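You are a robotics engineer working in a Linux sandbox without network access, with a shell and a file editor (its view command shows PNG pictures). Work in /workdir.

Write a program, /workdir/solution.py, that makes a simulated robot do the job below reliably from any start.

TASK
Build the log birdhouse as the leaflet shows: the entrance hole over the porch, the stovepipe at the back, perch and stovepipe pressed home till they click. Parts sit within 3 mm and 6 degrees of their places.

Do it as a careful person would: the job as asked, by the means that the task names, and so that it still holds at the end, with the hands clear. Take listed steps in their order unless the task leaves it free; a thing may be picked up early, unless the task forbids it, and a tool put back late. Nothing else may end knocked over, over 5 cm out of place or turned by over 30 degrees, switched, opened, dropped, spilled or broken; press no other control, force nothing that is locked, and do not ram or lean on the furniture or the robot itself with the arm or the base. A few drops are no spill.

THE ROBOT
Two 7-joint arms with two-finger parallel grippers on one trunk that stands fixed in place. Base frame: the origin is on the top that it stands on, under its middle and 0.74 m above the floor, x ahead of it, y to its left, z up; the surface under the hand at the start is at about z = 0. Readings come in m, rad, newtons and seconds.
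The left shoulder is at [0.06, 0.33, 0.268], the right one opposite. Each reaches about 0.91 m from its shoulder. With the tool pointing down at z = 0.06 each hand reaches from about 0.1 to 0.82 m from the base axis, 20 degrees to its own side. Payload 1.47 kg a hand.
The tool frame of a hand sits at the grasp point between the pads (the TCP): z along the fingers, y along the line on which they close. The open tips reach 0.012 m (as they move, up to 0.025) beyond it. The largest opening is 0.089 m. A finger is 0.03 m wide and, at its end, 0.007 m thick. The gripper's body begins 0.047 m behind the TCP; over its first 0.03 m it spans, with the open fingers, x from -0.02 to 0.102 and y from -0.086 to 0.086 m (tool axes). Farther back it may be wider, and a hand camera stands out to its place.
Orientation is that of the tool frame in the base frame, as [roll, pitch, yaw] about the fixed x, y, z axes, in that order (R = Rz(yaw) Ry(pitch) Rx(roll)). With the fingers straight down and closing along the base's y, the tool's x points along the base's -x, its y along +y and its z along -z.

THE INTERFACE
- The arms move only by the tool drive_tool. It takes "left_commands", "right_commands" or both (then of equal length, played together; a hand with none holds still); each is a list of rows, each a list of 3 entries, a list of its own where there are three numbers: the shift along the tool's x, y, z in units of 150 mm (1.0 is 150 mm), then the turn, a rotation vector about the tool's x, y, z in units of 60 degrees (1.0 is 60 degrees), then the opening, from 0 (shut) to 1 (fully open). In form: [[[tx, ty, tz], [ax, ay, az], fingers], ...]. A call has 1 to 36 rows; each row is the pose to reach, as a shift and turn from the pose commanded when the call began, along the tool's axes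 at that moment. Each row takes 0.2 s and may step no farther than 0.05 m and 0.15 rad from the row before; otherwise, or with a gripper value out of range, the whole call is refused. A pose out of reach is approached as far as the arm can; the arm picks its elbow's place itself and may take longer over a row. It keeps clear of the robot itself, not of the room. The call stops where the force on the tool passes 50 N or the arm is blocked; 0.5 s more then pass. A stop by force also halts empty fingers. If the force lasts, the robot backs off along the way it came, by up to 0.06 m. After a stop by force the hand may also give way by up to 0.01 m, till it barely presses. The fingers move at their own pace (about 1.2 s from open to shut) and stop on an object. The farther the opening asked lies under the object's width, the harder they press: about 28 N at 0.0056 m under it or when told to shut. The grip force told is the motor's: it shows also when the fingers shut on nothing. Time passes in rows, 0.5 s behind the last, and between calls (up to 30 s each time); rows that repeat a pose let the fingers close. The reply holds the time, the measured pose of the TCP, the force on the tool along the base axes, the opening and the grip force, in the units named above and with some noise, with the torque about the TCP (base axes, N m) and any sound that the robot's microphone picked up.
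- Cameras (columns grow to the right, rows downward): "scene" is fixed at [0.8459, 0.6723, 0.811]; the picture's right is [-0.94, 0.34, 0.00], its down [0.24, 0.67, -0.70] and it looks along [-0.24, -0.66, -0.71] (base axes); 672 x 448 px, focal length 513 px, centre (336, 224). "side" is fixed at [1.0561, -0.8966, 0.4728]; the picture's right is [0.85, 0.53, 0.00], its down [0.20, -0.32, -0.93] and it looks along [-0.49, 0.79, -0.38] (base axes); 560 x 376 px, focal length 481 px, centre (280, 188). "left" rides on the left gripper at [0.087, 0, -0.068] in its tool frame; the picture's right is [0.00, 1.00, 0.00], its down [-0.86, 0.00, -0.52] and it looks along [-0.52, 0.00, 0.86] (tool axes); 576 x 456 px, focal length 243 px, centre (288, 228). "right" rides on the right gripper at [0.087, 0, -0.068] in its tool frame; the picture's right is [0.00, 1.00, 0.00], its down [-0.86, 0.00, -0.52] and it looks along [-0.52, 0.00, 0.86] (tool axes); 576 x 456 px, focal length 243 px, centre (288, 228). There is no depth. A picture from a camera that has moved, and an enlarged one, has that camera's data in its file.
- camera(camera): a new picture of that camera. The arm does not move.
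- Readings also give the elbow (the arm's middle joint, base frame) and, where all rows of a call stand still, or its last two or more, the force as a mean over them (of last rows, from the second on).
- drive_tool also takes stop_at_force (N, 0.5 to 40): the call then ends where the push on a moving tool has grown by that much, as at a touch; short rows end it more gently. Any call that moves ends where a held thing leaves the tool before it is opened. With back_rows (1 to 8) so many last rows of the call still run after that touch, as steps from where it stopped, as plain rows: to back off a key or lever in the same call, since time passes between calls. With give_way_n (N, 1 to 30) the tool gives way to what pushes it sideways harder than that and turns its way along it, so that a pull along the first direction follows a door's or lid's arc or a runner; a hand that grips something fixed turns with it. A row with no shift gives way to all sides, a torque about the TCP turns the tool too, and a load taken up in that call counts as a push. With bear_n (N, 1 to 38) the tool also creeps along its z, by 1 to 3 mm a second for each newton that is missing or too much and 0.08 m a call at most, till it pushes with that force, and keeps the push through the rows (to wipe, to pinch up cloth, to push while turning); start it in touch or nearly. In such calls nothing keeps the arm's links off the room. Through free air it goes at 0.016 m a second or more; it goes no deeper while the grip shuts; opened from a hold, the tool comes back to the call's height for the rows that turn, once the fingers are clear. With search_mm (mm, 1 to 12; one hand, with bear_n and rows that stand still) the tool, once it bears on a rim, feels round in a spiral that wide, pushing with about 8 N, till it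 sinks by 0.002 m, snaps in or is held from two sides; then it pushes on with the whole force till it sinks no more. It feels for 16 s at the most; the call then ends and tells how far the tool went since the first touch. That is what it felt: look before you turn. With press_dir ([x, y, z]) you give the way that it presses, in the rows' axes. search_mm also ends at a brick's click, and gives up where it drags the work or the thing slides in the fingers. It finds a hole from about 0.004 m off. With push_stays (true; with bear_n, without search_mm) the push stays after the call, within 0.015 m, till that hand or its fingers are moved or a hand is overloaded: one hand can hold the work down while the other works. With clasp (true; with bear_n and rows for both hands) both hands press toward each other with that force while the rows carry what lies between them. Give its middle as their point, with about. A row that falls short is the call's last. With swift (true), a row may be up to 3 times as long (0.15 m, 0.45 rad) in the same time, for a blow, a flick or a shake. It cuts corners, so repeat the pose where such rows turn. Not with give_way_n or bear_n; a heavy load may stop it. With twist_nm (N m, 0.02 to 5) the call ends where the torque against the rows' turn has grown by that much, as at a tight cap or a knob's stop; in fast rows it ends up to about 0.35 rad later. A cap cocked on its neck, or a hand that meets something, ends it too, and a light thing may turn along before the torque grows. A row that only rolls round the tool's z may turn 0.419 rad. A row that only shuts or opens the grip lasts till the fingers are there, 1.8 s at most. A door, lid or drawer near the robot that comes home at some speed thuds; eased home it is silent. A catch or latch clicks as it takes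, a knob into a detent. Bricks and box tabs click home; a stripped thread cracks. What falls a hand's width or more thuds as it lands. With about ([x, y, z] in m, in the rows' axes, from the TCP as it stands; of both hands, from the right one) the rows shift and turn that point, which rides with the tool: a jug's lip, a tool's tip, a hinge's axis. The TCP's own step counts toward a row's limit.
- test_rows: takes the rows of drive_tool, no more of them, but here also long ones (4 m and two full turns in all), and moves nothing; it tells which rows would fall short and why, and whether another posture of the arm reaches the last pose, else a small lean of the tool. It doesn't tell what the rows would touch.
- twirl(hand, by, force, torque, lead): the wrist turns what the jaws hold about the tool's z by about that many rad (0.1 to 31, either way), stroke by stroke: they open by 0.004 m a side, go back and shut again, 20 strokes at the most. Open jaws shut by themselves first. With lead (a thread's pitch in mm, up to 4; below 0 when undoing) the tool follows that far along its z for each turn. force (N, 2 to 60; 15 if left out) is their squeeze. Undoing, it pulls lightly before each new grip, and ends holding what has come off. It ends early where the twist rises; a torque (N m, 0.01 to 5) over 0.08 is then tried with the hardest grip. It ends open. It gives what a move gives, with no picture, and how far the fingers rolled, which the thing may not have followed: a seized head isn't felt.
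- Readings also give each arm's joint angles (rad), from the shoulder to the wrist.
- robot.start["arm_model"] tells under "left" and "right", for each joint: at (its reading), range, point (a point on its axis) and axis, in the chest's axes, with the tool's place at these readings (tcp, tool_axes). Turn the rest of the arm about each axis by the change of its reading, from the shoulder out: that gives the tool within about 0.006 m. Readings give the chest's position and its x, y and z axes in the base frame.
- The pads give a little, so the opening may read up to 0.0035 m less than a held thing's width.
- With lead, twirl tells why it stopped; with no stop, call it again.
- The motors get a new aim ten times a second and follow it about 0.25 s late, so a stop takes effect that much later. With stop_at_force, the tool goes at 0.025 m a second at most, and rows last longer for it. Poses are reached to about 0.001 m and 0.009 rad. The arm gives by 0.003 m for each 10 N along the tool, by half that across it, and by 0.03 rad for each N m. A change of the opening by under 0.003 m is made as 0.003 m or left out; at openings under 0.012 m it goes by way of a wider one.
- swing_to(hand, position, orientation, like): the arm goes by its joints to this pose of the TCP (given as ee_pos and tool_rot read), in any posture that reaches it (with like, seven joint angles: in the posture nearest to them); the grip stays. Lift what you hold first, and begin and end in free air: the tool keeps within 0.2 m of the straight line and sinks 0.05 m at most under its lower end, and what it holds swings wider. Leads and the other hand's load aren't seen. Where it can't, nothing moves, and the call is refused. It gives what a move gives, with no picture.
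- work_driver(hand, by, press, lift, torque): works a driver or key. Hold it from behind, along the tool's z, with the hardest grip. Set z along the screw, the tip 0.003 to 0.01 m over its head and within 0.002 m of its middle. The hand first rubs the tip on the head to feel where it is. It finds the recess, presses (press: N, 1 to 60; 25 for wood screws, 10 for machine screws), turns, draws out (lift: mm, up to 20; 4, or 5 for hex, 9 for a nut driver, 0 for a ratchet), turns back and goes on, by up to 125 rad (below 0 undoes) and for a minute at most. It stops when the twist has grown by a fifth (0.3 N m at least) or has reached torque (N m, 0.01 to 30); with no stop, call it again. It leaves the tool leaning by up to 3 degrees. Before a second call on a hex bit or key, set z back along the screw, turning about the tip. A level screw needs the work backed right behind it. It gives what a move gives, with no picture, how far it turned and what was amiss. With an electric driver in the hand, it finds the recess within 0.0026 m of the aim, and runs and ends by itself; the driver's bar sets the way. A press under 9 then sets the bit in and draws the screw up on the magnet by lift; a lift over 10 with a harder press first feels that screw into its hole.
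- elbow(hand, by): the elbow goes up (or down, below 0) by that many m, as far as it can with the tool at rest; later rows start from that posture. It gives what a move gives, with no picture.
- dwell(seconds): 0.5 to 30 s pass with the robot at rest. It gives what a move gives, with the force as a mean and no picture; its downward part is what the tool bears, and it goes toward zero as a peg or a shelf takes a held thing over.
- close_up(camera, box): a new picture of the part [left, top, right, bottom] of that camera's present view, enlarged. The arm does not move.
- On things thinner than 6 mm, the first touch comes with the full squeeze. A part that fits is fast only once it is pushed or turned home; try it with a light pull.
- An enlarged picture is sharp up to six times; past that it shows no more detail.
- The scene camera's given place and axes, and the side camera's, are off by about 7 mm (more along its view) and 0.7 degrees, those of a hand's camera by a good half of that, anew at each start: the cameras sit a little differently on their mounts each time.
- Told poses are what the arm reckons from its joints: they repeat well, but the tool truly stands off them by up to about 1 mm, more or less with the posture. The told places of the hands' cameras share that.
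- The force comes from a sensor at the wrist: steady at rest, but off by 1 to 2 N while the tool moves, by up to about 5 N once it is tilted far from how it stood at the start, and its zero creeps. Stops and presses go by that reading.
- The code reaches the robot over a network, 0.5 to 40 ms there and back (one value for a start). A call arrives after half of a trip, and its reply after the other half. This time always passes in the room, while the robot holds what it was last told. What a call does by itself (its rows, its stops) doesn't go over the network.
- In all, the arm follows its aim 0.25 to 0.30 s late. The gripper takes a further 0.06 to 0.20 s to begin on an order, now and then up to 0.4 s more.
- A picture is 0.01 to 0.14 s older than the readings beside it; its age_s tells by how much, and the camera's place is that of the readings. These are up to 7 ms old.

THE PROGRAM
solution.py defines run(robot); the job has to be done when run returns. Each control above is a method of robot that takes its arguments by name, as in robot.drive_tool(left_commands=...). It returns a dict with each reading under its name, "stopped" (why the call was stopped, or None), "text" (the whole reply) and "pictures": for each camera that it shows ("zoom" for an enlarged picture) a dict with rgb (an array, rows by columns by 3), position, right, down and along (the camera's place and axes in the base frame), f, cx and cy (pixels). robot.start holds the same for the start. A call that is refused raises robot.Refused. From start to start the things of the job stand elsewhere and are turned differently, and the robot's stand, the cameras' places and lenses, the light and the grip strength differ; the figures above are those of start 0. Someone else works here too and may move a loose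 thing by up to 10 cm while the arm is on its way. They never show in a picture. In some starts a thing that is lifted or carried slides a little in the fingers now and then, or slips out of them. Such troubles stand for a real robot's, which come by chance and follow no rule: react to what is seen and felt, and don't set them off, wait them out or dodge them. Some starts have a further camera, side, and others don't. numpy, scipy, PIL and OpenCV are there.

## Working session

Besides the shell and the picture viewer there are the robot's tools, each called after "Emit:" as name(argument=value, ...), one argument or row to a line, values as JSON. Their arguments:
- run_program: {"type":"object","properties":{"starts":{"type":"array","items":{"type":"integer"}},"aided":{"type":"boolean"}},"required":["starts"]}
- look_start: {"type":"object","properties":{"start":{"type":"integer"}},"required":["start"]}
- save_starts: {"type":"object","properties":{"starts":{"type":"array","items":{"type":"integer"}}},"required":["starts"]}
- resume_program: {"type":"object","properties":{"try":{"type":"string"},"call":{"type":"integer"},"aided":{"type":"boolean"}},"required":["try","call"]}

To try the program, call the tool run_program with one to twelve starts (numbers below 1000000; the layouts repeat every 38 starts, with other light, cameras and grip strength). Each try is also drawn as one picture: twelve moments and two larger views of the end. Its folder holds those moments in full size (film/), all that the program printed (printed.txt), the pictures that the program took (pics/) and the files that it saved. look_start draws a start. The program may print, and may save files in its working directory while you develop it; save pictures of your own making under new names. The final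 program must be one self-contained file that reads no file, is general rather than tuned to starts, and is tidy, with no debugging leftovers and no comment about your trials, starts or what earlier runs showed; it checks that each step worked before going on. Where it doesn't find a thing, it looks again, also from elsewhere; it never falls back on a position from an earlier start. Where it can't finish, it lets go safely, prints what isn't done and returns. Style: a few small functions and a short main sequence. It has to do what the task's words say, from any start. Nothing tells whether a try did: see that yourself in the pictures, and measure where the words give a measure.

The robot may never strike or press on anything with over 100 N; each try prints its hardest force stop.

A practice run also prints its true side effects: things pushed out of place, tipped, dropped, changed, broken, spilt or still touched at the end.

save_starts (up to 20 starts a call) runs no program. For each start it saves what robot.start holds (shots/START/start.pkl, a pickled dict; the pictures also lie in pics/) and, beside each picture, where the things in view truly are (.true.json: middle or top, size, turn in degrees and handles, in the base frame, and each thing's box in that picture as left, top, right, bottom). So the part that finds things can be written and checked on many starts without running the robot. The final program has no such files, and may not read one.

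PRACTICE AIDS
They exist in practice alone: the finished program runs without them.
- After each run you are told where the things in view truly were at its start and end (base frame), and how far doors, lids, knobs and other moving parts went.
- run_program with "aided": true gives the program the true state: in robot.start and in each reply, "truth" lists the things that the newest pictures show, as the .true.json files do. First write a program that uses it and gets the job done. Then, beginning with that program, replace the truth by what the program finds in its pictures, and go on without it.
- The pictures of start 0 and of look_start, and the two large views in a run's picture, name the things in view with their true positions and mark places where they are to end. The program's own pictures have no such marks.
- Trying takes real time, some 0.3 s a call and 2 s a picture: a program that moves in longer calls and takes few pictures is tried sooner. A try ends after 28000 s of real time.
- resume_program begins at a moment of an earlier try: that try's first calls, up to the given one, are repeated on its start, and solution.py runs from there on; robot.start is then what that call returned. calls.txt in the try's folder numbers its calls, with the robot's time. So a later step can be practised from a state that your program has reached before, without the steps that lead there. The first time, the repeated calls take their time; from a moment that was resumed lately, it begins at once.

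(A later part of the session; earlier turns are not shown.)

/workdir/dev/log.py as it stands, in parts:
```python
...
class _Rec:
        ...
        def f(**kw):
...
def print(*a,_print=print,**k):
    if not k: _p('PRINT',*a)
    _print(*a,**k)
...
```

```bash
cd /workdir && cat src/d_plan.py src/e_bench.py
```

```text
# ---------------------------------------------------------------- planning grasps

class Clutter:
    """What stands in a hand's way, and the poses in which grasps have been tried."""

    def __init__(self, floor, parts, tried):
        things, self.tried = relief(parts), tried
        self.margins = [(widen(np.maximum(floor + over, things + beside * (things > 0)), beside), cost)
                        for beside, over, cost in ((1, -1.3, np.inf), (1, 0.3, 3), (3, 0.3, 2), (6, 1.8, 0.6))]

    def cost(self, arm, tools, width, opening):
        """How awkward each of these poses is for the arm and its hand."""
        cost = arm.postures(tools)[1] if len(tools) else np.zeros(0)
        reached = np.isfinite(cost)
        points = carry(tools[reached].astype(np.float32), hand_skin(width, opening))
        cells = cells_of(points)
        for grid, penalty in self.margins:
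            cost[reached] += np.where((grid[cells] > points[..., 2]).any(1), penalty, 0)
        for pose in self.tried:
            cost += 3 * ((norm(tools[:, :3, 3] - pose[:3, 3], axis=1) < 15) & (tools[:, :3, 2] @ pose[:3, 2] > 0.99))
        free = np.isfinite(cost)
        if free.any():
            drawn_back = np.r_[shift(z=110) @ tools[free], tools[free] @ shift(z=-BACK)]
            cost[free] += 0.2 * arm.postures(drawn_back)[1].reshape(2, -1).sum(0)
        return cost


@functools.cache
def hand_planes(gap):
    return [np.float32(ConvexHull(corners).equations - (0, 0, 0, 4 * (k > 7)))
            for k, (corners, _) in enumerate(hand(gap))]


def within_hand(points, gap, margin=0):
    """Whether any of these points, in the tool's frame, lies within the margin of a hand."""
    return any(((planes[:, :3] @ points.T + planes[:, 3:]).max(0) < margin).any() for planes in hand_planes(gap))


class Grip:
    """A way to hold a part across this width. Its axes have x along the line gripped and z toward the hand.

    The choices are the places along that line, the fingers' reaches below it, the hand's pitches along it and
    its leans across it, each with the best first. The pads have to touch the part over the shortest length.
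    """

    def __init__(self, kind, width, axes, choices, shortest=5):
        self.kind, self.width, self.axes, self.choices, self.shortest = kind, width, axes, choices, shortest

    def length(self, grasp):
        """The length over which the pads would touch the part; below zero if they can't."""
        tip = fingertip(self.width)
        points = carry(inv(grasp).astype(np.float32), part_skin(self.kind, 1 if self.kind == 'stovepipe' else 2.5))
        points = points[points[:, 2] < tip + 0.5]
        if within_hand(points, self.width + 2):
            return -1
        between = points[(np.abs(points[:, 0]) < 15) & (points[:, 2] > tip - 39)]
        touching = [between[side * between[:, 1] > self.width / 2 - 0.8, 0] for side in (-1, 1)]
        return min(np.ptp(line) if len(line) else -1 for line in touching)

    def grasps(self):
        """The costs of the tool's poses in the part's frame that hold it, and these poses, cheapest first."""
        (places, reaches, pitches, _), found = self.choices, []
        for place, reach, pitch, lean, flip in itertools.product(*self.choices, (0, 180)):
            grasp = (self.axes @ shift(place) @ turn('x', lean) @ shift(z=4 - reach) @ turn('y', pitch)
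                     @ shift(-11 * np.sign(pitch)) @ turn('z', flip) @ DOWN @ shift(z=4 - fingertip(self.width)))
            length = self.length(grasp)
            cost = (abs(place - places[0]) / 25 + abs(pitch - pitches[0]) / 25 + 0.5 * reaches.index(reach)
                    + abs(lean) / (1.5 if self.kind == 'sill' else 12) + 3 * ramp(length, 16, 5)
                    + 1.5 * (self.kind == 'stovepipe' and flip > 0))
            if length >= self.shortest:
                found.append((cost, grasp))
        found.sort(key=lambda choice: choice[0])
        return np.array([cost for cost, _ in found]), np.array([grasp for _, grasp in found])


ACROSS = turn('z', 90)
SLANTS = (45, 35, 55, 25, 0, 15, -15, -30)
GRIPS = [
    Grip('log', 22, shift(), (both(10, 20, 32, 55), (8, 5.5, 3), both(15, 30), both(8, 15, 21))),
    Grip('sill', 22, shift(), (both(10, 20, 35, 55), (-0.7, -2), both(12, 25, 40), both(5, 10, 15))),
    Grip('sill', 22, DOWN, ((-35, 35, -20, 20, -55, 55, 0), (6, 4), both(20, 40), both(5, 10, 15))),
    Grip('gable', 10, shift(z=48), (both(12, 25, 35), (12, 4, 22), both(15, 30, 45), both())),
    Grip('gable', 77.8, shift(z=28.4) @ turn('x', -90), (both(), (3, 1.5), both(15, 30), both()), 0),
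    Grip('roof', 16, shift(z=80), (both(15, 30), (5,), both(15, 30), both())),
    Grip('perch', 14, shift(), ((30, 38, 22, 46, 14, 54, 6), (6.5, 4), SLANTS, both(10))),
    Grip('perch', 80.5, shift(30.55) @ ACROSS, (both(6), (5, 3), both(20), both()), 0),
    Grip('stovepipe', 16, shift(), ((9, 12, 6, 15, 3, 0, -4, -8), (6, 4.5), SLANTS, both(10))),
    Grip('stovepipe', 36.2, shift(18.1) @ ACROSS, (both(6), (5, 3), both(20), both()), 0),
]


def roll(pose):
    return (np.degrees(np.arctan2(pose[2, 1], pose[2, 2])) + 90) % 180 - 90


def unrolled(pose):
    return pose @ turn('x', -np.degrees(np.arctan2(pose[2, 1], pose[2, 2])))


class Move:
    """Which arm takes a part with which grip, grasp and opening, and to which pose.

    A move that puts the part in has its seat; one that passes it on has the other hand's move to follow.
    """

    def __init__(self, cost, arm, part, grip, grasp, opening, goal=None):
        self.cost, self.arm, self.part, self.grip, self.grasp = cost, arm, part, grip, grasp
        self.opening, self.origin, self.goal, self.seat, self.sequel = opening, part.pose, goal, None, None


def pickups(arm, part, clutter, batch=60):
    """Batches of the grasps that are free where the part lies: least own cost, costs, grip, grasps and opening."""
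    upright = turn('x', -roll(part.pose) * (part.kind == 'log'))
    for grip in GRIPS:
        if grip.kind == part.kind and (part.pose @ upright @ grip.axes)[2, 2] > 0.5:
            costs, choices = grip.grasps
            for first, play in itertools.product(range(0, len(costs), batch), (10, 5)):
                own, some = costs[first:first + batch], upright @ choices[first:first + batch]
                cost = own + (play < 10) + clutter.cost(arm, part.pose @ some, grip.width, grip.width + play)
                free = np.isfinite(cost)
                yield own[0], cost[free], grip, some[free], grip.width + play


def can_grip(arms, part, clutter):
    return any(len(batch[1]) for arm in arms for batch in pickups(arm, part, clutter))


def cheapest(arms, part, goals, clutter, limit=30):
    """The best way, if any, to bring the part to one of the goals, which come as pairs of cost and pose."""
    best, poses = None, np.array([pose for _, pose in goals])
    for arm in arms:
        for least, costs, grip, some, opening in pickups(arm, part, clutter):
            if least + 1 > limit:
                break
            some, costs = some[costs < limit], costs[costs < limit]
            there = clutter.cost(arm, (poses[None] @ some[:, None]).reshape(-1, 4, 4), grip.width, grip.width + 6)
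            total = there.reshape(len(some), len(goals)) + costs[:, None] + [cost for cost, _ in goals]
            if total.size and total.min() < limit:
                which, goal = np.unravel_index(total.argmin(), total.shape)
                limit, best = total.min(), Move(total.min(), arm, part, grip, some[which], opening, poses[goal])
    return best


def clash(first, second):
    """Whether two hands that hold the same part would come too near each other."""
    return any(within_hand(carry(inv(one.grasp) @ other.grasp, hand_skin(other.grip.width, other.opening)), gap, 6)
               for one, other in ((first, second), (second, first)) for gap in (one.grip.width, one.opening))


def meet(giving, taking, clutter):
    """Completes a move that passes a part on with the handiest pose in which the two hands face each other."""
    across = giving.grasp[:3, 2] - taking.grasp[:3, 2]
    pose = frame(rotation=Rotation.align_vectors([(0, taking.arm.side, 0)], [across])[0].as_matrix())
    poses = np.array([shift(630, 0, 220) @ turn('z', yaw) @ turn('y', spin) @ pose
                      for yaw in both(25) for spin in range(0, 360, 20)])
    costs = sum(move.cost + clutter.cost(move.arm, poses @ move.grasp, move.grip.width, move.opening)
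                for move in (giving, taking))
    move = Move(costs.min(), giving.arm, giving.part, giving.grip, giving.grasp, giving.opening, poses[costs.argmin()])
    move.sequel = taking
    return move


def turn_over(arms, part, clutter):
    """A move, if any, that passes an overturned part to the other hand, which takes it the usual way."""
    usual, moves = next(grip for grip in GRIPS if grip.kind == part.kind), []
    for giver, taker in (arms, arms[::-1]):
        givings = [Move(cost, giver, part, grip, grasp, opening) for _, costs, grip, some, opening
                   in pickups(giver, part, clutter) for cost, grasp in zip(costs, some)]
        takings = [Move(cost, taker, part, usual, grasp @ shift(z=3), usual.width + 14)
                   for cost, grasp in zip(*usual.grasps)]
        for giving in sorted(givings, key=lambda move: move.cost)[:8]:
            fitting = (taking for taking in takings if not clash(giving, taking))
            moves += [meet(giving, taking, clutter) for taking in itertools.islice(fitting, 8)]
    return min((move for move in moves if move.cost < 30), key=lambda move: move.cost, default=None)


def seats(kind, pose):
    """The poses in which a hand may leave a part that belongs at this one, with their costs."""
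    if kind in PLUGS:
        ways = [pose @ turn('x', angle) for angle in range(0, 360, 20)]
    else:
        ways = [pose] if kind == 'roof' else [pose, pose @ turn('z', 180)]
    return [(cost, shift(z=drop) @ way) for way in ways for cost, drop in ((0, 0), (2, 4))]


PLUGS = ('perch', 'stovepipe')
UPRIGHT = turn('y', -90)
COURSES, EAVES = 0.5 + 10.9 * np.arange(7), 77.3
STEPS = ([('perch', shift(PORCH) @ UPRIGHT), ('sill', shift(y=PIN)), ('sill', shift(y=-PIN))]
         + [('log', shift(side, 0, COURSES[course]) @ ACROSS if course % 2 else shift(0, side, COURSES[course]))
            for course in range(1, 7) for side in (PIN, -PIN)]
         + [('entrance gable', shift(PIN, 0, EAVES) @ ACROSS), ('plain gable', shift(-PIN, 0, EAVES) @ ACROSS),
            ('roof', shift(z=EAVES)), ('stovepipe', shift(PEG, 0, RIDGE) @ UPRIGHT)])


# ---------------------------------------------------------------- the workbench

KIT = ['roof', 'gable', 'gable'] + ['log'] * 12 + ['sill', 'sill', 'perch', 'stovepipe']
LOOKOUTS = [(440, 400), (640, 400), (640, 190), (440, 190), (440, -190), (640, -190), (640, -400), (440, -400)]
# The height of each part's origin over what it lies on, and its pitch there.
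LYING = {'roof': (0.7, 0), 'gable': (10.8, 0), 'log': (10.8, 0), 'sill': (0, 0), 'perch': (6.8, -2.7),
         'stovepipe': (6.4, -7.4)}
NEARBY = [(x, 0) for x in both(3)] + [(0, y) for y in both(3, 6)[1:]]


def hole_to_eye(shape, pose, views):
    """The shift along a log and the roll that put its holes on the darkest spots."""
    overs = [shift(x) @ turn('x', angle) for x in both(2, 4) for angle in both(*range(10, 90, 10))]
    return max(overs, key=lambda over: dark_holes(shape, pose @ over, views))


class Bench:
    """What the robot knows of the table, and its ways of moving and looking there."""

    def __init__(self, robot):
        self.arms, self.refusal = [Arm(robot, name) for name in ('left', 'right')], robot.Refused
        self.base, self.fixed, self.parts, self.lost, self.tried = None, [], [], [], []
        self.floor, self.working, self.handling, self.searched = np.zeros(CELLS, np.float32), None, None, False

    def others(self, part=None):
        return self.fixed + [other for other in self.parts if other is not part]

    def loose(self):
        return [part for part in self.parts if not part.placed]

    def clutter(self, *leaving):
        return Clutter(self.floor, [part for part in self.others() if part not in leaving], self.tried)

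    def bed(self, kind):
        """The part from which this kind's seat is reckoned."""
        return next(part for part in self.parts if part.kind == 'roof') if kind == 'stovepipe' else self.base

    def missing(self):
        return list((Counter(KIT) - Counter(part.kind for part in self.parts)).elements())

    def lose(self, part):
        part.placed = self.searched = False
        self.parts.remove(part)
        self.lost.append(part)

    # Moving.

    def skyline(self, load):
        """The height to keep over. It allows for loose parts that have been shifted, and for any not yet found."""
        standing = widen(np.maximum(self.floor, relief(self.others(load))), 28)
        loose = widen(relief([part for part in self.loose() if part is not load]), 110)
        return np.maximum(np.maximum(standing, loose), 110 if self.missing() else 32) + 10

    def travel(self, arm, goal, move=None, opening=None):
        """Takes the hand, and the part that it moves, over everything to the goal or to right above it."""
        if self.working not in (None, arm):
            self.park()
        self.working, points = arm, hand_skin(10, 88 if arm.gap > 40 else 40)
        if move:
            points = np.r_[points, carry(inv(move.grasp), part_skin(move.part.kind, 5))]
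        arm.cross(goal, points, self.skyline(move and move.part))
        arm.move([arm.aim], opening, rest=1)

    def park(self):
        if self.working:
            self.travel(self.working, self.working.parking)
        self.working = None

    # Looking.

    def look(self, target, distance, bearings, elevation=68, arms=None):
        """A picture of the target from the handiest of these bearings; None if the hands can get to none."""
        poses = np.array([viewpoint(target, distance, bearing, elevation) for bearing in bearings])
        choices = []
        for arm in arms or self.arms:
            joints, strain = arm.postures(poses)
            effort = strain + 0.2 * np.abs(joints - arm.joints).max(1) + (arm is not self.working) / 2
            choices += [(cost - arm.side * target[1] / 150, arm, pose) for cost, pose in zip(effort, poses) if cost < 6]
        if not choices:
            return None
        _, arm, pose = min(choices, key=lambda choice: choice[0])
        self.travel(arm, pose)
        return arm.picture()

    def scan(self, targets, bearing):
        views = [self.look((x, y, 0), 310, [np.sign(y) * bearing], 85)
                 or self.look((x, y, 0), 310, range(0, 360, 45), 75) for x, y in targets]
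        return [view for view in views if view]

    def find_missing(self, views=()):
        """Looks where parts were last seen, then over the whole table from several sides, till all are found."""
        first, views = bool(views), list(views)
        for part in self.lost:
            self.inspect(part, views)
        for bearing in (None, -90, 0, 150):
            if bearing is not None and self.missing():
                views += self.scan(LOOKOUTS, bearing)
                self.doubt(views)
            for kinds in views and (('roof', 'gable', 'log'), ('sill', 'perch', 'stovepipe')):
                for part in search([kind for kind in self.missing() if kind in kinds], views, self.others()):
                    if self.refine(part, best_views(views, part.pose[:3, 3])) > 0.65 and first:
                        self.parts.append(part)
                    else:
                        self.inspect(part, views)
        self.lost, self.searched = [part for part in self.lost if part.kind in self.missing()], True

    def inspect(self, hint, views):
        """Adds slanting pictures from all round the hint to the views, and finds a missing part of its kind there."""
        if hint.kind in self.missing():
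            middle = hint.pose[:3, 3] * (1, 1, 0) + (0, 0, 30)
            around = [self.look(middle, 270, [bearing + k for k in both(25)], 62) for bearing in range(0, 360, 90)]
            views += [view for view in around if view]
            views += self.scan([middle[:2]] * (around.count(None) > 1), 90)
            self.doubt(views)
            part = rummage(hint.kind, views, self.others(), self.floor, middle)
            if part:
                self.parts.append(part)
                self.refine(part, best_views(views, part.pose[:3, 3]))

    def doubt(self, views):
        """Gives up as lost the loose parts that are plainly not where they were."""
        for view in views:
            view.cover(self.others())
        for part in self.loose():
            near = [view for view in best_views(views, part.pose[:3, 3], 3) if overlooks(view, part.pose[:3, 3])]
            if near and len(marks(part.shape, part.pose, near)) >= 40:
                pose = align(part.shape, part.pose, near, np.multiply(SPREAD[part.kind], 0.25))
                if support(part.shape, pose, near) < 0.4:
                    self.lose(part)

    def lying(self, part, x, y, yaw):
        """The pose in which the part would lie at this place; a sill may slope over the edge of the board."""
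        (height, pitch), place = LYING[part.kind], shift(x, y) @ turn('z', yaw)
        if part.kind != 'sill':
            return shift(z=self.floor[cells_of(place[:3, 3])] + height) @ place @ turn('y', pitch)
        sole = level(np.linspace(-70, 70, 71), np.linspace(-11, 11, 12), 1).reshape(-1, 3)
        along, across, z = linprog((0, 0, 1), -sole, -self.floor[cells_of(carry(place, sole))], bounds=(None, None)).x
        return place @ twist(np.r_[0, 0, z, np.degrees(np.arctan([across, -along, 0]))])

    def raised(self, part):
        """Whether the part rests on others."""
        return part.pose[2, 3] > self.base.pose[2, 3] + BOARD + LYING[part.kind][0] + 8

    def refine(self, part, views):
        """Measures a loose part afresh, as lying flat if the views allow that. Returns how well they agree."""
        for view in views:
            view.cover(self.others(part))
        shape, rolls = part.shape, part.kind == 'log'
        free = align(shape, part.pose, views, np.multiply(SPREAD[part.kind], 0.3), (10, 6, 4, 3, 2))
        flat = self.lying(part, *free[:2, 3], heading(free))
        tries = [(0, 0, (6, 4, 3, 2, 1.5))] + [(x, y, (3, 2, 1.5)) for x, y in NEARBY]
        lies = [max((align(shape, flat @ shift(x, y), views, (3, 3, 0.3, 0.1, 0.1, 3), reaches)
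                     for x, y, reaches in tries), key=lambda pose: evidence(shape, pose, views))]
        overs = ROLLED.get(part.kind, [])
        if rolls:
            overs = [turn('x', roll(part.pose)), hole_to_eye(shape, flat, views)] + overs
        lies += [align(shape, flat @ over, views, (3, 3, 0.3, 8, 0.1, 3), (4, 3, 2, 1.5), inv(over)) for over in overs]
        scores = [evidence(shape, pose, views) + 15 * dark_holes(shape, pose, views) for pose in lies]
        scores[:2] = [score + share * (30 + abs(score)) for score, share in zip(scores, (0.15, 0.08 * rolls))]
        flat = lies[np.argmax(scores)]
        even = np.ptp(self.floor[cells_of(carry(flat, part_skin(part.kind, 9) * (1, 0.1 if rolls else 1, 1)))]) < 1
        alike = rolls or flat[2, :3] @ free[2, :3] > 0.7
        lead = -1 if buried(part.kind, flat, relief(self.others(part))) else 0.25 if even and alike else 0.03
        part.pose = flat if support(shape, flat, views) + lead >= support(shape, free, views) else free
        if rolls:
            part.pose = unrolled(part.pose) @ turn('x', roll(part.pose))
        return support(shape, part.pose, views)

    def side_views(self, part):
        """Slanting pictures of both faces of a gable or of the roof."""
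        yaw = heading(part.pose)
        views = [self.look(part.pose[:3, 3] + (0, 0, 50), 230, [yaw + side + k for k in (0, 20, -20)], 52)
                 for side in (90, -90)]
        views = [view for view in views if view]
        if not views or self.refine(part, views) < 0.5:
            self.lose(part)
            raise Trouble(f'the {part.kind} is not where it was')
        return views


def entrance(gable, views):
    """How much the gable's face changes along its grain where the entrance hole would be, in all of the views."""
    changes = []
    for view in views:
        side = np.sign(carry(inv(gable.pose), view.camera[None, :3, 3])[0, 1])
        face = carry(gable.pose, level(np.linspace(-18, 18, 9), np.arange(18, 42), 4.9 * side)[..., [0, 2, 1]])
        if view.shows(face, 0).mean() > 0.9:
            changes.append(norm(np.diff(np.log(pixels(view.rgb, view.project(face)) + 20), 2, axis=0), axis=2).mean())
    return min(changes, default=0.18)


def find_base(bench):
    """The base's pose, roughly."""
    for y, bearing in ((0, 90), (0, -90), (80, 0), (-80, 180)):
        view = bench.look((490, y, 40), 240, [bearing], 72, bench.arms[:1])
        if view:
            view.arm.board_colour = board_colour([view])
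            for base in search(['base'], [view], [], ((380, 580), (-160, 160))):
                if support(base.shape, base.pose, [view]) > 0.7:
                    return shift(*base.pose[:2, 3], RESTING['base']) @ turn('z', heading(base.pose))
    raise Trouble('the base was not found')


def mount(views, lens, base, reaches):
    """The camera's pose on the hand and the base's pose, near the given ones, that agree with the views."""
    def scene(values):
        return [(v, v.tool @ lens @ twist(values[:6]), SHAPES['base'], base @ twist(values[6:])) for v in views]

    values = settle(scene, (4, 4, 5, 0.6, 0.6, 0.6, 5, 5, 0.1, 0.1, 0.1, 2), reaches)
    return lens @ twist(values[:6]), base @ twist(values[6:])


def calibrate(bench, arm, base):
    """Finds how the hand's camera sits from pictures of the base's pins. Returns the base's pose and the pictures."""
    shape, views, zooms, trials = SHAPES['base'], [], [], []
    for bearing in (90, 0, -90, 180):
        view = bench.look(carry(base, np.array([[20, 0, 35]]))[0], 215, [arm.side * bearing], arms=[arm])
        if view:
            views.append(view)
            zooms.append(arm.close_up(view, carry(base, box((-62, 112), (-62, 62), (0, 90)))))
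    base = align(shape, base, views, (6, 6, 0.1, 0.1, 0.1, 3), (14, 10, 8, 6))
    for (x, y), z in itertools.product([(0, 0), (6, 0), (-6, 0), (0, 6), (0, -6)], both(8, 16, 24)):
        arm.lens, pose = mount(views, LENS @ shift(x, y, z), base, (12, 8, 6, 4, 3, 2))
        trials.append((support(shape, pose, views) - abs(x + y) / 100, arm.lens, pose))
    _, arm.lens, base = max(trials, key=lambda trial: trial[0])
    arm.lens, base = mount(zooms, arm.lens, base, (10, 6, 4, 3, 2, 2))
    if len(zooms) < 3 or support(shape, base, zooms) < 0.6:
        raise Trouble(f'the {arm.name} camera could not be calibrated')
    return base, views


def get_to_know(bench):
    """Finds the base, calibrates both cameras on it, and finds the leaflet and the parts."""
    for arm in bench.arms[::-1]:
        bench.working = arm
        bench.park()
    base, views = find_base(bench), []
    for arm, lookouts in zip(bench.arms, (LOOKOUTS[3::-1], LOOKOUTS[4:])):
        base, own = calibrate(bench, arm, base)
        bench.base = bench.base or Part('base', base)
        arm.shift_by(bench.base.pose[:3, 3] - base[:3, 3])
        own += bench.scan(lookouts, 90)
        arm.board_colour = board_colour(own)
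        views += own
    for view in views:
        view.cover([])
    leaflet = Part('leaflet', fit('leaflet', spots('leaflet', views, ((220, 380), (-150, 150)))[0][1], views))
    bench.floor, bench.fixed = ground(bench.base), [bench.base, leaflet]
    for arm in bench.arms:
        arm.leaflet_top = carry(leaflet.pose, leaflet.shape[0][0][2:4])
    bench.find_missing(views)
```

```bash
cd /workdir && python3 -c "
import cv2,glob,numpy as np
fs=['d0679_refine','d0681_refine','d0686_hand','d0691_hand','d0693_hand','d0704_lose']
ims=[cv2.resize(cv2.imread('runs/051_start23/'+f+'.jpg'),(576,456)) for f in fs]
cv2.imwrite('v/a.png',np.vstack([np.hstack(ims[:3]),np.hstack(ims[3:])]))
"; sed -n '670,712p' runs/051_start23/calls.txt; ls runs/051_start23/film
```

```text
670 1005.9 s drive_tool
671 1006.9 s drive_tool
672 1009.5 s drive_tool
673 1010.4 s drive_tool
674 1011.6 s drive_tool
675 1011.6 s camera
676 1017.7 s swing_to
677 1019.3 s swing_to
678 1020.5 s drive_tool
679 1020.5 s camera
680 1021.7 s drive_tool
681 1021.7 s camera
682 1023.9 s drive_tool
683 1025.5 s drive_tool
684 1026.6 s drive_tool
685 1028.1 s drive_tool
686 1028.1 s camera
687 1029.3 s drive_tool
688 1031.2 s swing_to
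689 1033.6 s swing_to
690 1034.5 s drive_tool
691 1034.6 s camera
692 1036.0 s drive_tool
693 1036.0 s camera
694 1037.4 s drive_tool
695 1038.3 s drive_tool
696 1040.7 s drive_tool
697 1042.0 s drive_tool
698 1043.2 s drive_tool
699 1044.2 s drive_tool
700 1047.2 s swing_to
701 1048.5 s drive_tool
702 1049.6 s drive_tool
703 1053.5 s drive_tool
704 1054.7 s drive_tool
705 1057.3 s swing_to
706 1059.2 s swing_to
707 1060.1 s drive_tool
708 1061.4 s swing_to
709 1063.3 s swing_to
710 1065.0 s drive_tool
711 1065.0 s camera
712 1067.3 s swing_to
00_0s.png
01_56s.png
02_132s.png
03_224s.png
04_308s.png
05_473s.png
06_647s.png
07_939s.png
08_1099s.png
09_1352s.png
10_1580s.png
11_1857s.png
```

View /workdir/v/a.png

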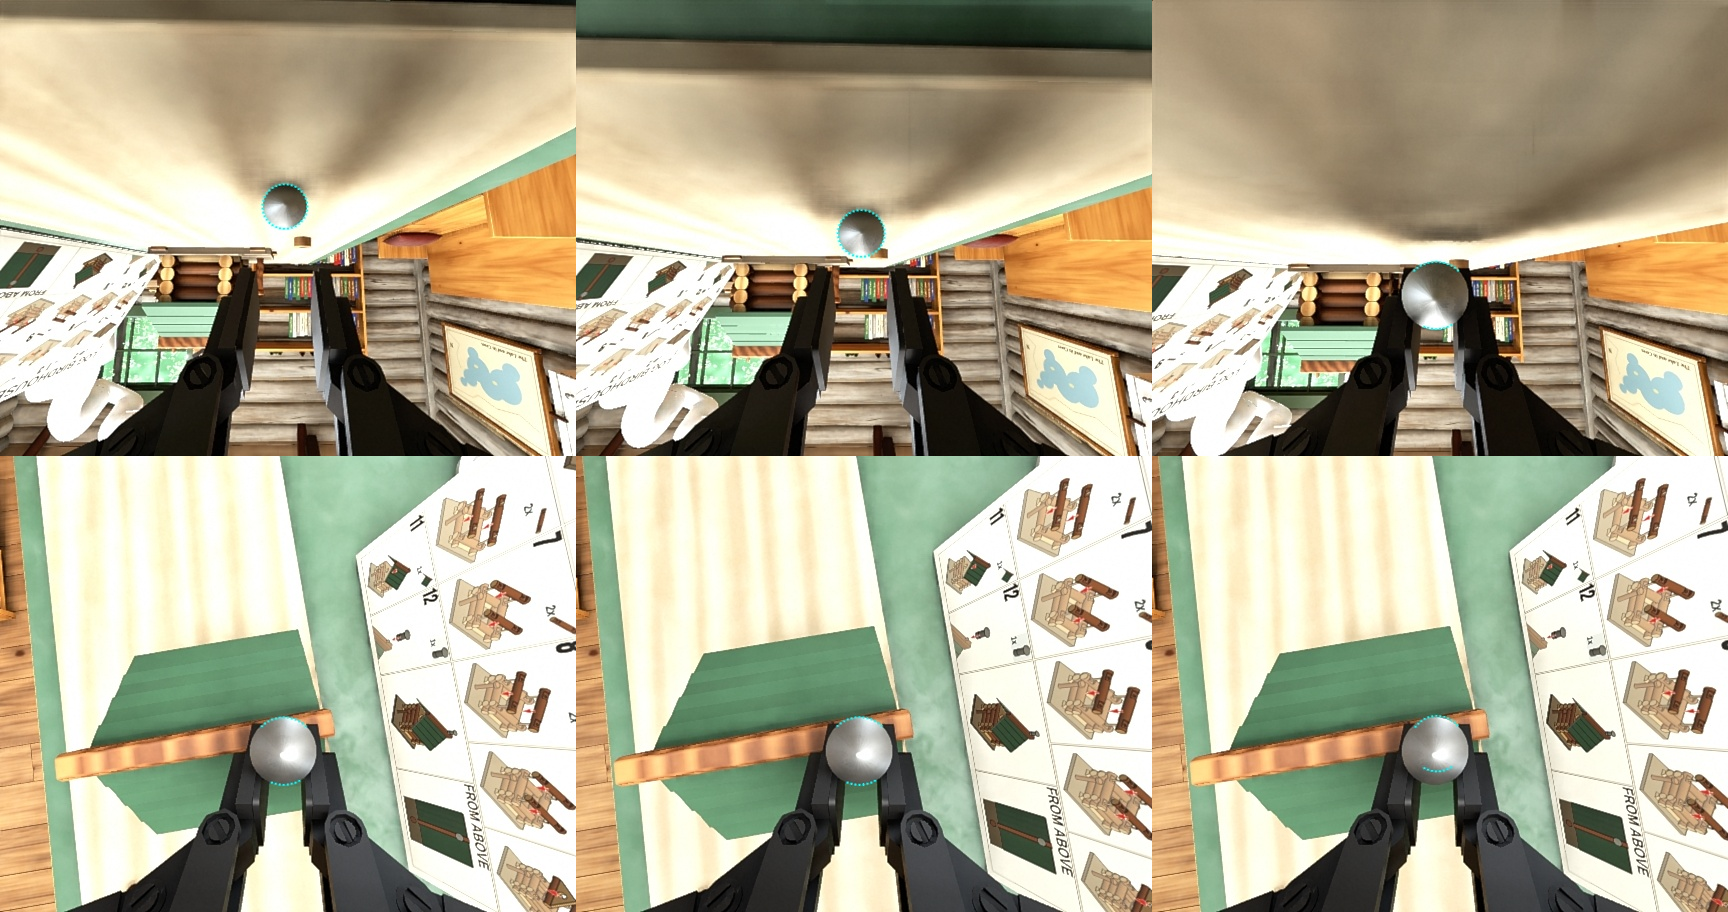

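```bash
cd /workdir && ls runs/051_start23/pics | sed -n '1,3p;$p'; python3 - <<'E'
import glob,cv2,numpy as np
run='runs/051_start23'
cs=[int(l.split()[0]) for l in open(run+'/calls.txt') if l.split()[-1] in('camera','close_up')]
fs=sorted((f for f in glob.glob(run+'/pics/*.png') if not f.split('/')[-1].startswith('000')),key=lambda f:int(f.split('/')[-1].split('_')[0]))
print(len(cs),len(fs))
ims=[]
for c in [c for c in cs if c>=711][:6]:
    k=len(fs)-len(cs)+cs.index(c)
    print(c,fs[k]); ims.append(cv2.resize(cv2.imread(fs[k]),(576,456)))
cv2.imwrite('v/a.png',np.vstack([np.hstack(ims[:3]),np.hstack(ims[3:])]))
E
```

```text
000_left.json
000_left.png
000_right.json
998_right.png
333 333
711 runs/051_start23/pics/762_right.png
714 runs/051_start23/pics/765_right.png
717 runs/051_start23/pics/768_right.png
720 runs/051_start23/pics/771_right.png
726 runs/051_start23/pics/777_left.png
729 runs/051_start23/pics/780_left.png
```

View /workdir/v/a.png

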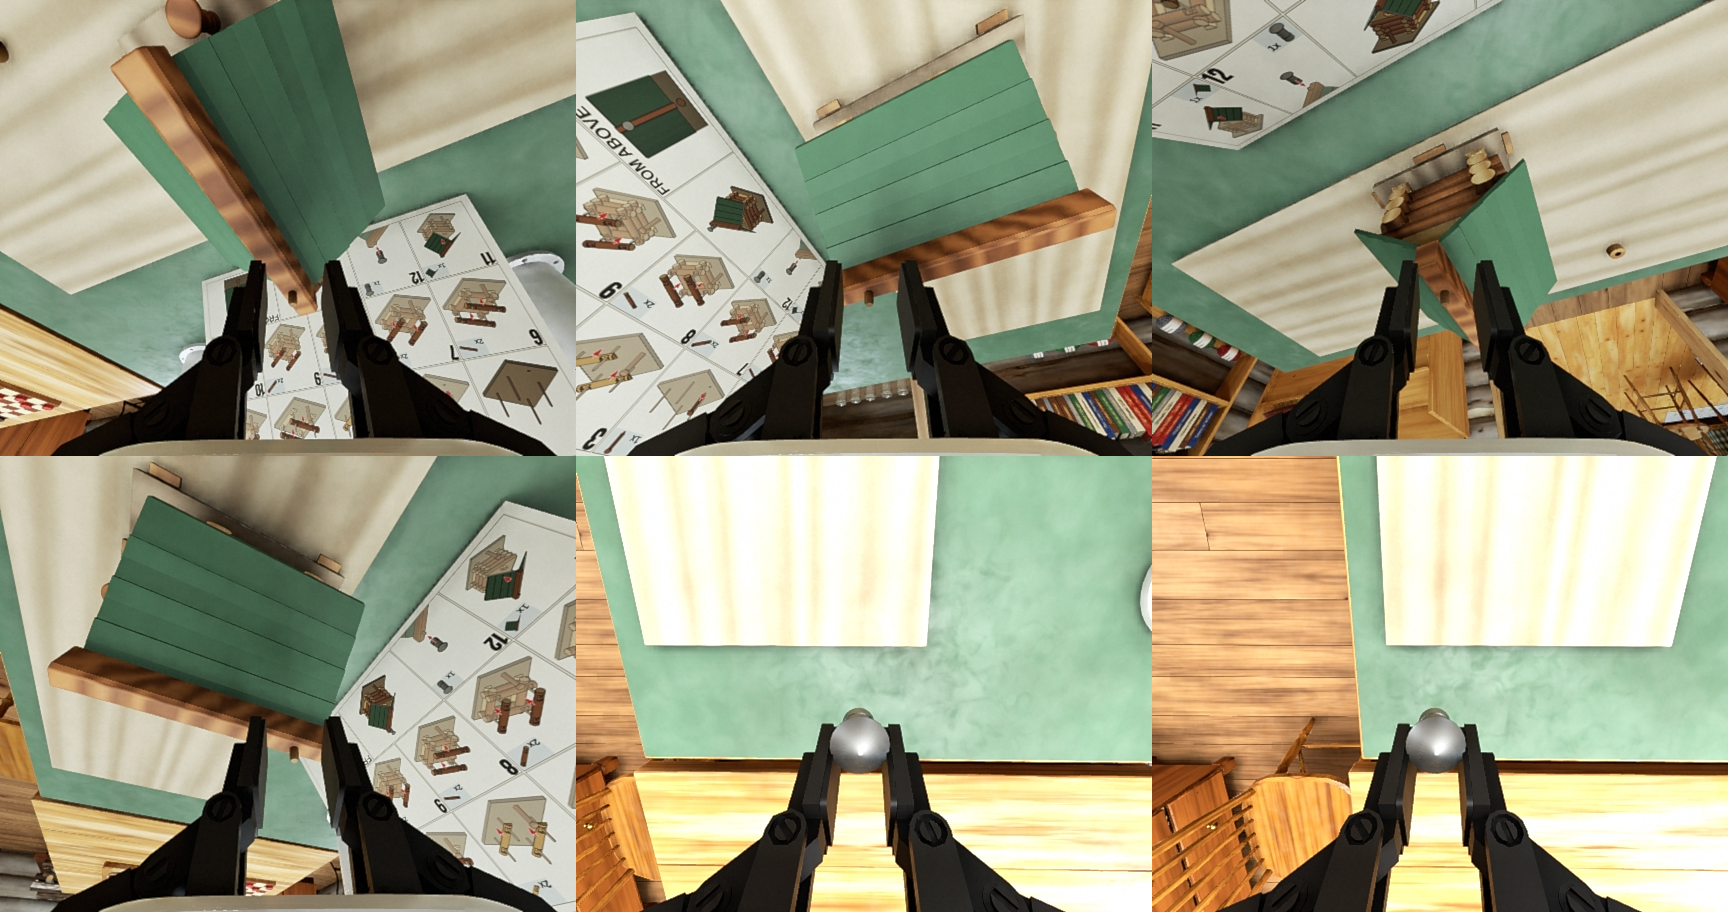

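```bash
cd /workdir && for f in runs/0{3[5-9],4,5}*/log.txt; do grep -H "FETCH perch\|FETCH stovepipe\|feel (6, 1)\|heard snap" $f | awk '{ if ($3=="FETCH") {k=$4; z=$0; sub(/.* to \[/,"",z); sub(/\].*tilt/," tilt",z); sub(/ open.*/,"",z)} else if ($3=="feel") {split($1,a,"/"); s=$0; sub(/.*short/,"short",s); print a[2], k, z, s} }'; done | sed 's/  */ /g' | awk '{print}' | grep stovepipe | cut -c1-150 | tail -70
```

```text
045_start43 stovepipe 409.4 50.1 189.3 tilt 29/55 G [18. -4. 22.6] short 5.5 [1. 0.3 5.4] F [0.6 0.4 0.2]
045_start43 stovepipe 409.4 50.1 189.3 tilt 29/55 G [18. -4. 22.6] short 0.0 [0.2 0.4 0.8] F [0.4 0.5 0. ]
046_start47 stovepipe 410.8 -48.2 190.2 tilt 29/55 G [18. -4. 22.6] short 0.0 [ 0. -0.1 0. ] F [ 0. -1.7 -1.8]
```

```bash
cd /workdir && cat dev/log.py | head -120
```

```text
import os,time,traceback,pickle
np.set_printoptions(precision=1,suppress=True,linewidth=170)
_S={'n':0,'clock':0,'calls':0,'t0':time.time()}
_F=open('log.txt','w')
def _p(*a): print('%4d %4.0fs'%(_S['calls'],_S['clock']),*a,flush=True,file=_F)
def _draw(v,items,tag):
    im=v.rgb[...,::-1].astype(np.uint8).copy()
    for sh,T in items:
        for a in outline(v,sh,T):
            for p in a[2]: cv2.circle(im,tuple(np.round(p*16).astype(int).tolist()),9,(255,255,0),-1,cv2.LINE_AA,4)
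    cv2.imwrite('d%04d_%s.jpg'%(_S['calls'],tag),im)
class _Rec:
    def __init__(s,robot): s.r=robot;s.start=robot.start;s.Refused=robot.Refused
    def __getattr__(s,k):
        def f(**kw):
            _S['calls']+=1
            try: r=getattr(s.r,k)(**kw)
            except s.Refused as e: _p('   stop: REFUSED',k,str(e)[:90]);raise
            _S['clock']=r.get('clock',_S['clock'])
            for key in r:
                if 'leant' in key: _p('   !!',key,r['left_joint angles' if 'left' in key else 'right_joint angles']);_S['leant']=_S.get('leant',0)+1
                if 'heard' in key: _p('   !!',key,r[key])
            if k in('swing_to','drive_tool') and 'bench' in _S and _S['bench'].working:
                a=_S['bench'].working;q=np.array(r[a.name+'_joint angles']);rm=a.room(a.chain(q[None])[2])[0]
                if rm<1.08: _p('   room %.2f'%rm,q.tolist())
                if k=='swing_to' and np.abs(q-kw['like']).max()>.5: _p('   unlike',q.tolist(),np.round(kw['like'],2).tolist())
            if r.get('stopped') and 'as much as was asked' not in r['stopped']: _p('   stop:',r['stopped'][11:75])
            if k=='drive_tool' and 'out of reach' in r['text']: _p('   text:',' | '.join(l for l in r['text'].split('\n') if not l.startswith(('left_','right_','chest','clock')))[:500])
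            return r
        return f
def _wrap(owner,name,after):
    get=(lambda:owner[name]) if isinstance(owner,dict) else (lambda:getattr(owner,name))
    f=get()
    def g(*a,**k):
        pre=after(None,None,*a,**k)
        try: r=f(*a,**k)
        except Trouble as e:
            after(pre or (),e,*a,**k);raise
        after(pre or (),r,*a,**k);return r
    owner.__setitem__(name,g) if isinstance(owner,dict) else setattr(owner,name,g)
def _pic(pre,r,arm):
    if pre is not None: _S['view']=r;_S.setdefault('views',[]).append((_S['calls'],arm.name,r.told,r.gap))
def _refine(pre,r,b,part,views):
    if pre is None: return (part.pose,)
    if _S.get('quiet'): return
    _p(' refine',part.kind,'sup %.2f'%support(part.shape,part.pose,views),untwist(inv(pre[0])@part.pose),'z %.1f roll %.0f'%(part.pose[2,3],roll(part.pose)));_draw(views[-1],[(part.shape,part.pose)],'refine')
def _mg(pre,r,bench,move,*a):
    if pre is None: return (move.grasp,)
    if move.seat is not None and r is None and norm(move.part.pose[:2,3]-move.goal[:2,3])<6:
        B=_S['bench'].bed(move.part.kind);v=_S['view'];v.cover([p for p in _S['bench'].parts if p.placed and p is not B]+[move.part])
        T=align(B.shape,B.pose,[v],(1.5,1.5,.1,.1,.1,.5),(4,3,2));_p('  bed',(T-B.pose)[:2,3],len(marks(B.shape,T,[v])),'%.2f'%support(B.shape,T,[v]));v.cover([])
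    v=_S['view'];_p(' inhand',r,'gap %.1f'%move.arm.gap,'sup %.2f'%support(move.part.shape,move.part.pose,[v]),'slip',untwist(pre[0]@inv(move.grasp)),'vs goal',move.goal is not None and untwist(inv(move.goal)@move.part.pose));_draw(v,[(move.part.shape,move.part.pose)],'hand')
def _feel(pre,r,arm,goal,*a,**k):
    if pre is not None: _p(' feel',a,'short %.1f'%r if not isinstance(r,Trouble) else r,arm.tool[:3,3]-goal[:3,3],'F',arm.force)
def _fetch(pre,r,b,m):
    if pre is None:
        T=m.part.pose@m.grasp;U=m.goal@m.grasp
        _p('FETCH' if m.seat is not None else 'DETOUR'+('-PASS' if m.sequel else ''),m.part.kind,m.arm.name,'w%.0f'%m.grip.width,'cost %.1f'%m.cost,'at',m.part.pose[:3,3],'to',m.goal[:3,3],'tilt %.0f/%.0f'%(np.degrees(np.arccos(np.clip(-T[2,2],-1,1))),np.degrees(np.arccos(np.clip(-U[2,2],-1,1)))),'G',m.grasp[:3,3],'open',m.opening,'real %.0f'%(time.time()-_S['t0']))
    else: _p(' fetched',r,'gap %.1f'%m.arm.gap,'q3 %.2f'%m.arm.joints[2])
def _lose(pre,r,b,part):
    if pre is None: _p('LOSE',part.kind,part.pose[:3,3]);'view' in _S and _draw(_S['view'],[(part.shape,part.pose)],'lose')
def _fm(pre,r,b,*a):
    _S['quiet']=pre is None
    if pre is not None: _p('FOUND; missing',b.missing(),[(p.kind[:2],*p.pose[:3,3].round().astype(int).tolist(),round(roll(p.pose))) for p in b.parts if p not in pre])
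    else: return list(b.parts)
def _rim(pre,r,g,views):
    if pre is not None: _p(' rim %.2f'%r,g.pose[:2,3])
def _install(pre,r,b,*a):
    if pre is None:
        _S['bench']=b
        pickle.dump(dict(base=b.base.pose,fixed=[(p.kind,p.pose) for p in b.fixed],parts=[(p.kind,p.pose,p.placed) for p in b.parts],working=b.working and b.working.name,
            arms={x.name:(x.lens,x.offset,x.board_colour,x.aim,x.opening,x.gap) for x in b.arms},views=_S['views']),open('state%04d.pkl'%_S['calls'],'wb'))
        _p('STEP',a[0]);_S['views']=_S['views'][-40:]
def _cs(pre,r,b,part):
    if pre is None: return (part.pose,)
    v=_S['view']
    r=align(part.shape,part.pose,[v],(1.5,)*6)
    _p(' seat',untwist(inv(pre[0])@r),'sup %.2f'%support(part.shape,r,[v]));_draw(v,[(part.shape,r)],'seat')
def print(*a,_print=print,**k):
    if not k: _p('PRINT',*a)
    _print(*a,**k)
def _sl(pre,r,arm,goal,*a,**k):
    if pre is not None and TRACK: _p('  slide',arm.tool[:3,3]-goal[:3,3],untwist(arm.tool@inv(goal))[3:])
def _pr(pre,r,arm,*a,**k):
    a=[round(float(x),1) for x in a if np.ndim(x)==0]
    if pre is not None: _p(' press',a,r,arm.tool[:3,3],arm.force)
TRACK=0
_wrap(Arm,'slide',_sl);_wrap(Arm,'press',_pr);_wrap(Arm,'jiggle',_pr)
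_G=globals();_wrap(_G,'check_seat',_cs)
_wrap(Arm,'picture',_pic);_wrap(Bench,'refine',_refine);_wrap(_G,'measure_grasp',_mg);_wrap(Arm,'feel',_feel);_wrap(_G,'fetch',_fetch);_wrap(Bench,'lose',_lose);_wrap(Bench,'find_missing',_fm);_wrap(_G,'entrance',_rim);_wrap(_G,'install',_install)
_run=run
def run(robot):
    try: _run(_Rec(robot))
    except Exception: traceback.print_exc(file=_F);print(traceback.format_exc()[-100:])
    print('END real %.0f'%(time.time()-_S['t0']),'leant',_S.get('leant',0))
def _rk(pre,r,b,s,paths):
    _p('PUSH' if pre is None else ' pushed',s.kind,s.pose[:3,3],'head %.0f roll %.0f'%(heading(s.pose),roll(s.pose)),len(paths),r)
_wrap(_G,'push',_rk)
```

```bash
cd /workdir && cat > pl.py <<'E'
import glob,re,sys
for f in sorted(glob.glob('runs/'+sys.argv[1]+'/log.txt')):
    kind=None;out=[]
    for l in open(f):
        w=l.split()
        if len(w)>3 and w[2] in('FETCH','DETOUR'):
            kind=w[3] if w[2]=='FETCH' and w[3]==sys.argv[2] else None
            if kind: out.append('\n'+f.split('/')[1]+' '+re.sub(r'\s+',' ',l[l.index(' to ['):l.index(' open')])[4:])
        elif kind and 'feel (6, 1)' in l:
            m=re.findall(r'\[([^\]]*)\]',l); out.append(' | s%s z%s F%s'%(w[w.index('short')+1],m[0].split()[2],m[1].split()[2]))
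        elif kind and 'feel (4, 1)' in l and '|' in out[-1]:
            m=re.findall(r'\[([^\]]*)\]',l); out.append(' top%s'%m[0].split()[2])
        elif kind and 'PRINT' in l: out.append(' '+l.split('PRINT')[1].strip()[:50])
        elif kind and 'snap' in l: out.append(' SNAP')
        elif 'STEP' in l: kind=None
    print(''.join(out),end='')
E
python3 pl.py '0[345]*' stovepipe | tail -62 | cut -c1-170
```

```text
034_start0 [409.3 -51.5 189.5] tilt 29/55 G [18. -4. 22.6] stovepipe: the stovepipe is not where it was
034_start0 [409.3 -51.5 189.5] tilt 29/55 G [18. -4. 22.6] | s0.0 z-0.1 F0.3 top5.8 SNAP END real 1752 leant 4
034_start16 [410.9 48.6 189.3] tilt 29/55 G [18. 4. 22.6] | s0.0 z0.3 F-1.4 top6.8 SNAP END real 1285 leant 0
034_start9 [411.2 -49.5 189.5] tilt 29/55 G [18. 4. 22.6] stovepipe: the stovepipe is not where it was
034_start9 [411.2 -49.5 189.5] tilt 29/55 G [18. 4. 22.6] stovepipe: the stovepipe is not where it was
034_start9 [411.2 -49.5 189.5] tilt 29/55 G [18. 4. 22.6] stovepipe: the stovepipe is not where it was
034_start9 [411.2 -49.5 189.5] tilt 29/55 G [18. 4. 22.6] stovepipe: the stovepipe is not where it was
034_start9 [411.2 -49.5 189.5] tilt 29/55 G [18. 4. 22.6] stovepipe: the stovepipe is not where it was Stopped: the stovepipe could not be put in. Not pu END real 1378 le
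035_start1 [410.3 -50.2 189.5] tilt 29/55 G [18. -4. 22.6] | s0.0 z0.3 F0.7 top6.4 SNAP END real 1549 leant 0
035_start11 [409.8 -50.6 189.2] tilt 29/55 G [18. -4. 22.6] | s0.0 z-0.2 F0.3 top5.4 SNAP END real 1919 leant 0
035_start8 [409.6 48.6 189.9] tilt 29/55 G [18. 4. 22.6] | s0.0 z-0.3 F-0.2 top4.9 SNAP END real 1547 leant 0
038_start12 [409.9 52.3 189.8] tilt 29/55 G [18. 4. 22.6] | s0.0 z0. F-0.3 top4.8 SNAP END real 1589 leant 0
038_start18 [411.7 -48.3 189.8] tilt 29/55 G [18. 4. 22.6] | s0.0 z1.3 F3.8 top4.9 SNAP END real 1601 leant 0
038_start5 [409.6 50. 189.3] tilt 29/55 G [18. -4. 22.6] | s0.0 z-0.4 F-0.9 top6. SNAP END real 1799 leant 0
038_start6 [411.2 -51.1 189.5] tilt 29/55 G [18. 4. 22.6] | s4.8 z4.7 F1.1 | s4.4 z4.4 F1.3 | s0.0 z0.6 F0.4 top5.5 SNAP END real 1609 leant 0
038_start9 [411.3 -49.1 190. ] tilt 29/55 G [18. -4. 22.6] | s0.0 z-0.7 F-0.1 top5.1 SNAP END real 1557 leant 0
042_start10 [411. -51.3 190.2] tilt 29/55 G [18. -4. 22.6] | s0.0 z0.9 F1.8 top5.3 SNAP END real 1558 leant 0
042_start13 [410. -48.5 189.3] tilt 29/55 G [18. 4. 22.6] | s0.0 z0.1 F-0.4 top6.1 SNAP END real 1472 leant 0
042_start14 [409.4 -50.3 189.4] tilt 29/55 G [18. -4. 22.6] | s0.0 z1.3 F1.9 top6.3 SNAP END real 1581 leant 3
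042_start17 [410.3 -48.8 189.6] tilt 29/55 G [18. -4. 22.6] | s0.0 z0.2 F-0.4 top5.1 SNAP END real 1930 leant 0
042_start19 [410.2 0.6 189.9] tilt 29/55 G [18. -4. 22.6] | s0.0 z-0.3 F-0.4 top5.2 SNAP END real 1548 leant 0
042_start38 [410.1 -48.8 189.9] tilt 29/55 G [18. -4. 22.6] | s0.0 z0.7 F-0.2 top4.8 SNAP END real 1792 leant 0
043_start39 [411. -49.9 189.3] tilt 29/55 G [18. -4. 22.6] | s0.0 z0.7 F1.8 top5.6 SNAP END real 2076 leant 0
043_start40 [409.9 -49.3 190.1] tilt 29/55 G [18. -4. 22.6] | s0.0 z-0.7 F0.6 top5.3 SNAP END real 1629 leant 0
043_start41 [411.8 49.7 190.6] tilt 29/55 G [18. -4. 22.6] | s3.7 z3.6 F1. | s0.0 z0.3 F1.2 top5. SNAP END real 1807 leant 0
043_start42 [410. -50.8 189.8] tilt 29/55 G [18. -4. 22.6] | s0.0 z0.1 F0.9 top6.2 SNAP END real 1762 leant 0
043_start45 [410.4 0.3 189.9] tilt 29/55 G [18. 4. 22.6] | s0.0 z0.6 F0.3 top5.1 SNAP END real 1863 leant 0
043_start49 [409.8 -52.7 189.4] tilt 29/55 G [18. -4. 22.6] | s0.0 z-0.1 F0.4 top5.9 SNAP END real 2636 leant 0
043_start52 [410.3 -49.7 189.4] tilt 29/55 G [18. -4. 22.6] | s0.0 z0. F1.4 top5.8 SNAP END real 1727 leant 0
045_start43 [409.4 50.1 189.3] tilt 29/55 G [18. -4. 22.6] | s5.5 z5.4 F0.2 | s0.0 z0.8 F0. top6.4 SNAP END real 3023 leant 0
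045_start44 [410.4 -50.8 189.8] tilt 29/55 G [18. 4. 22.6] stovepipe: injected
045_start44 [410.4 -50.8 189.8] tilt 29/55 G [18. -4. 22.6] | s0.0 z0.2 F-1.8 top6.1 SNAP END real 3061 leant 0
046_start47 [410.8 -48.2 190.2] tilt 29/55 G [18. -4. 22.6] stovepipe: the left arm was stopped (stopped in ro
046_start47 [410.8 -48.2 190.2] tilt 29/55 G [18. -4. 22.6] | s0.0 z0. F-1.8 top5.3 SNAP END real 2911 leant 0
046_start48 [411.4 -50.8 189.9] tilt 29/55 G [18. -4. 22.6] stovepipe: injected
046_start48 [411.4 -50.8 189.9] tilt 29/55 G [18. -4. 22.6] | s0.0 z-0.2 F0.5 top5. SNAP END real 1720 leant 0
046_start50 [407.8 50.1 190.1] tilt 29/55 G [18. -4. 22.6] stovepipe: injected
046_start50 [407.8 50.1 190.1] tilt 29/55 G [18. -4. 22.6] | s0.0 z-0.2 F1.2 top4.3 SNAP END real 2230 leant 0
049_start53 [411.1 -0.5 189.6] tilt 29/55 G [18. 4. 22.6] | s0.0 z0.3 F-0.9 top5.4 SNAP END real 2175 leant 0
049_start55 [410. -49.4 190. ] tilt 48/35 G [19.8 -0. 20.5] | s0.0 z-0. F0.4 top5.3 SNAP END real 1746 leant 0
049_start57 [411. 0.5 189.9] tilt 29/55 G [18. -4. 22.6] stovepipe: injected
049_start57 [411. 0.5 189.9] tilt 29/55 G [18. 4. 22.6] | s0.0 z0.3 F0.5 top5.2 SNAP END real 2072 leant 0
051_start20 [411.2 -50.6 189.6] tilt 29/55 G [18. -4. 22.6] | s0.0 z-0. F-0.3 top5.4 SNAP END real 1938 leant 0
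051_start21 [409.6 -50.1 188.8] tilt 29/55 G [18. 4. 22.6] | s0.0 z-0.2 F-1.9 top6.4 SNAP END real 2124 leant 0
051_start22 [410.2 -50.2 190. ] tilt 29/55 G [18. -4. 22.6] | s0.0 z-0.4 F-0.6 top5.9 SNAP END real 1763 leant 0
051_start23 [410.8 -50.9 189.7] tilt 48/35 G [19.8 0. 20.5] | s0.0 z3.6 F5.4 top0.4 stovepipe: the stovepipe is not in its place stovepipe: the stovepipe was not found st
051_start24 [411.7 1.1 189.6] tilt 29/55 G [18. 4. 22.6] | s0.0 z-0.6 F0.2 top5.2 SNAP END real 1714 leant 0
051_start25 [410.6 -51. 189.7] tilt 29/55 G [18. 4. 22.6] | s0.0 z0.3 F-0.1 top5. SNAP END real 1710 leant 0
```

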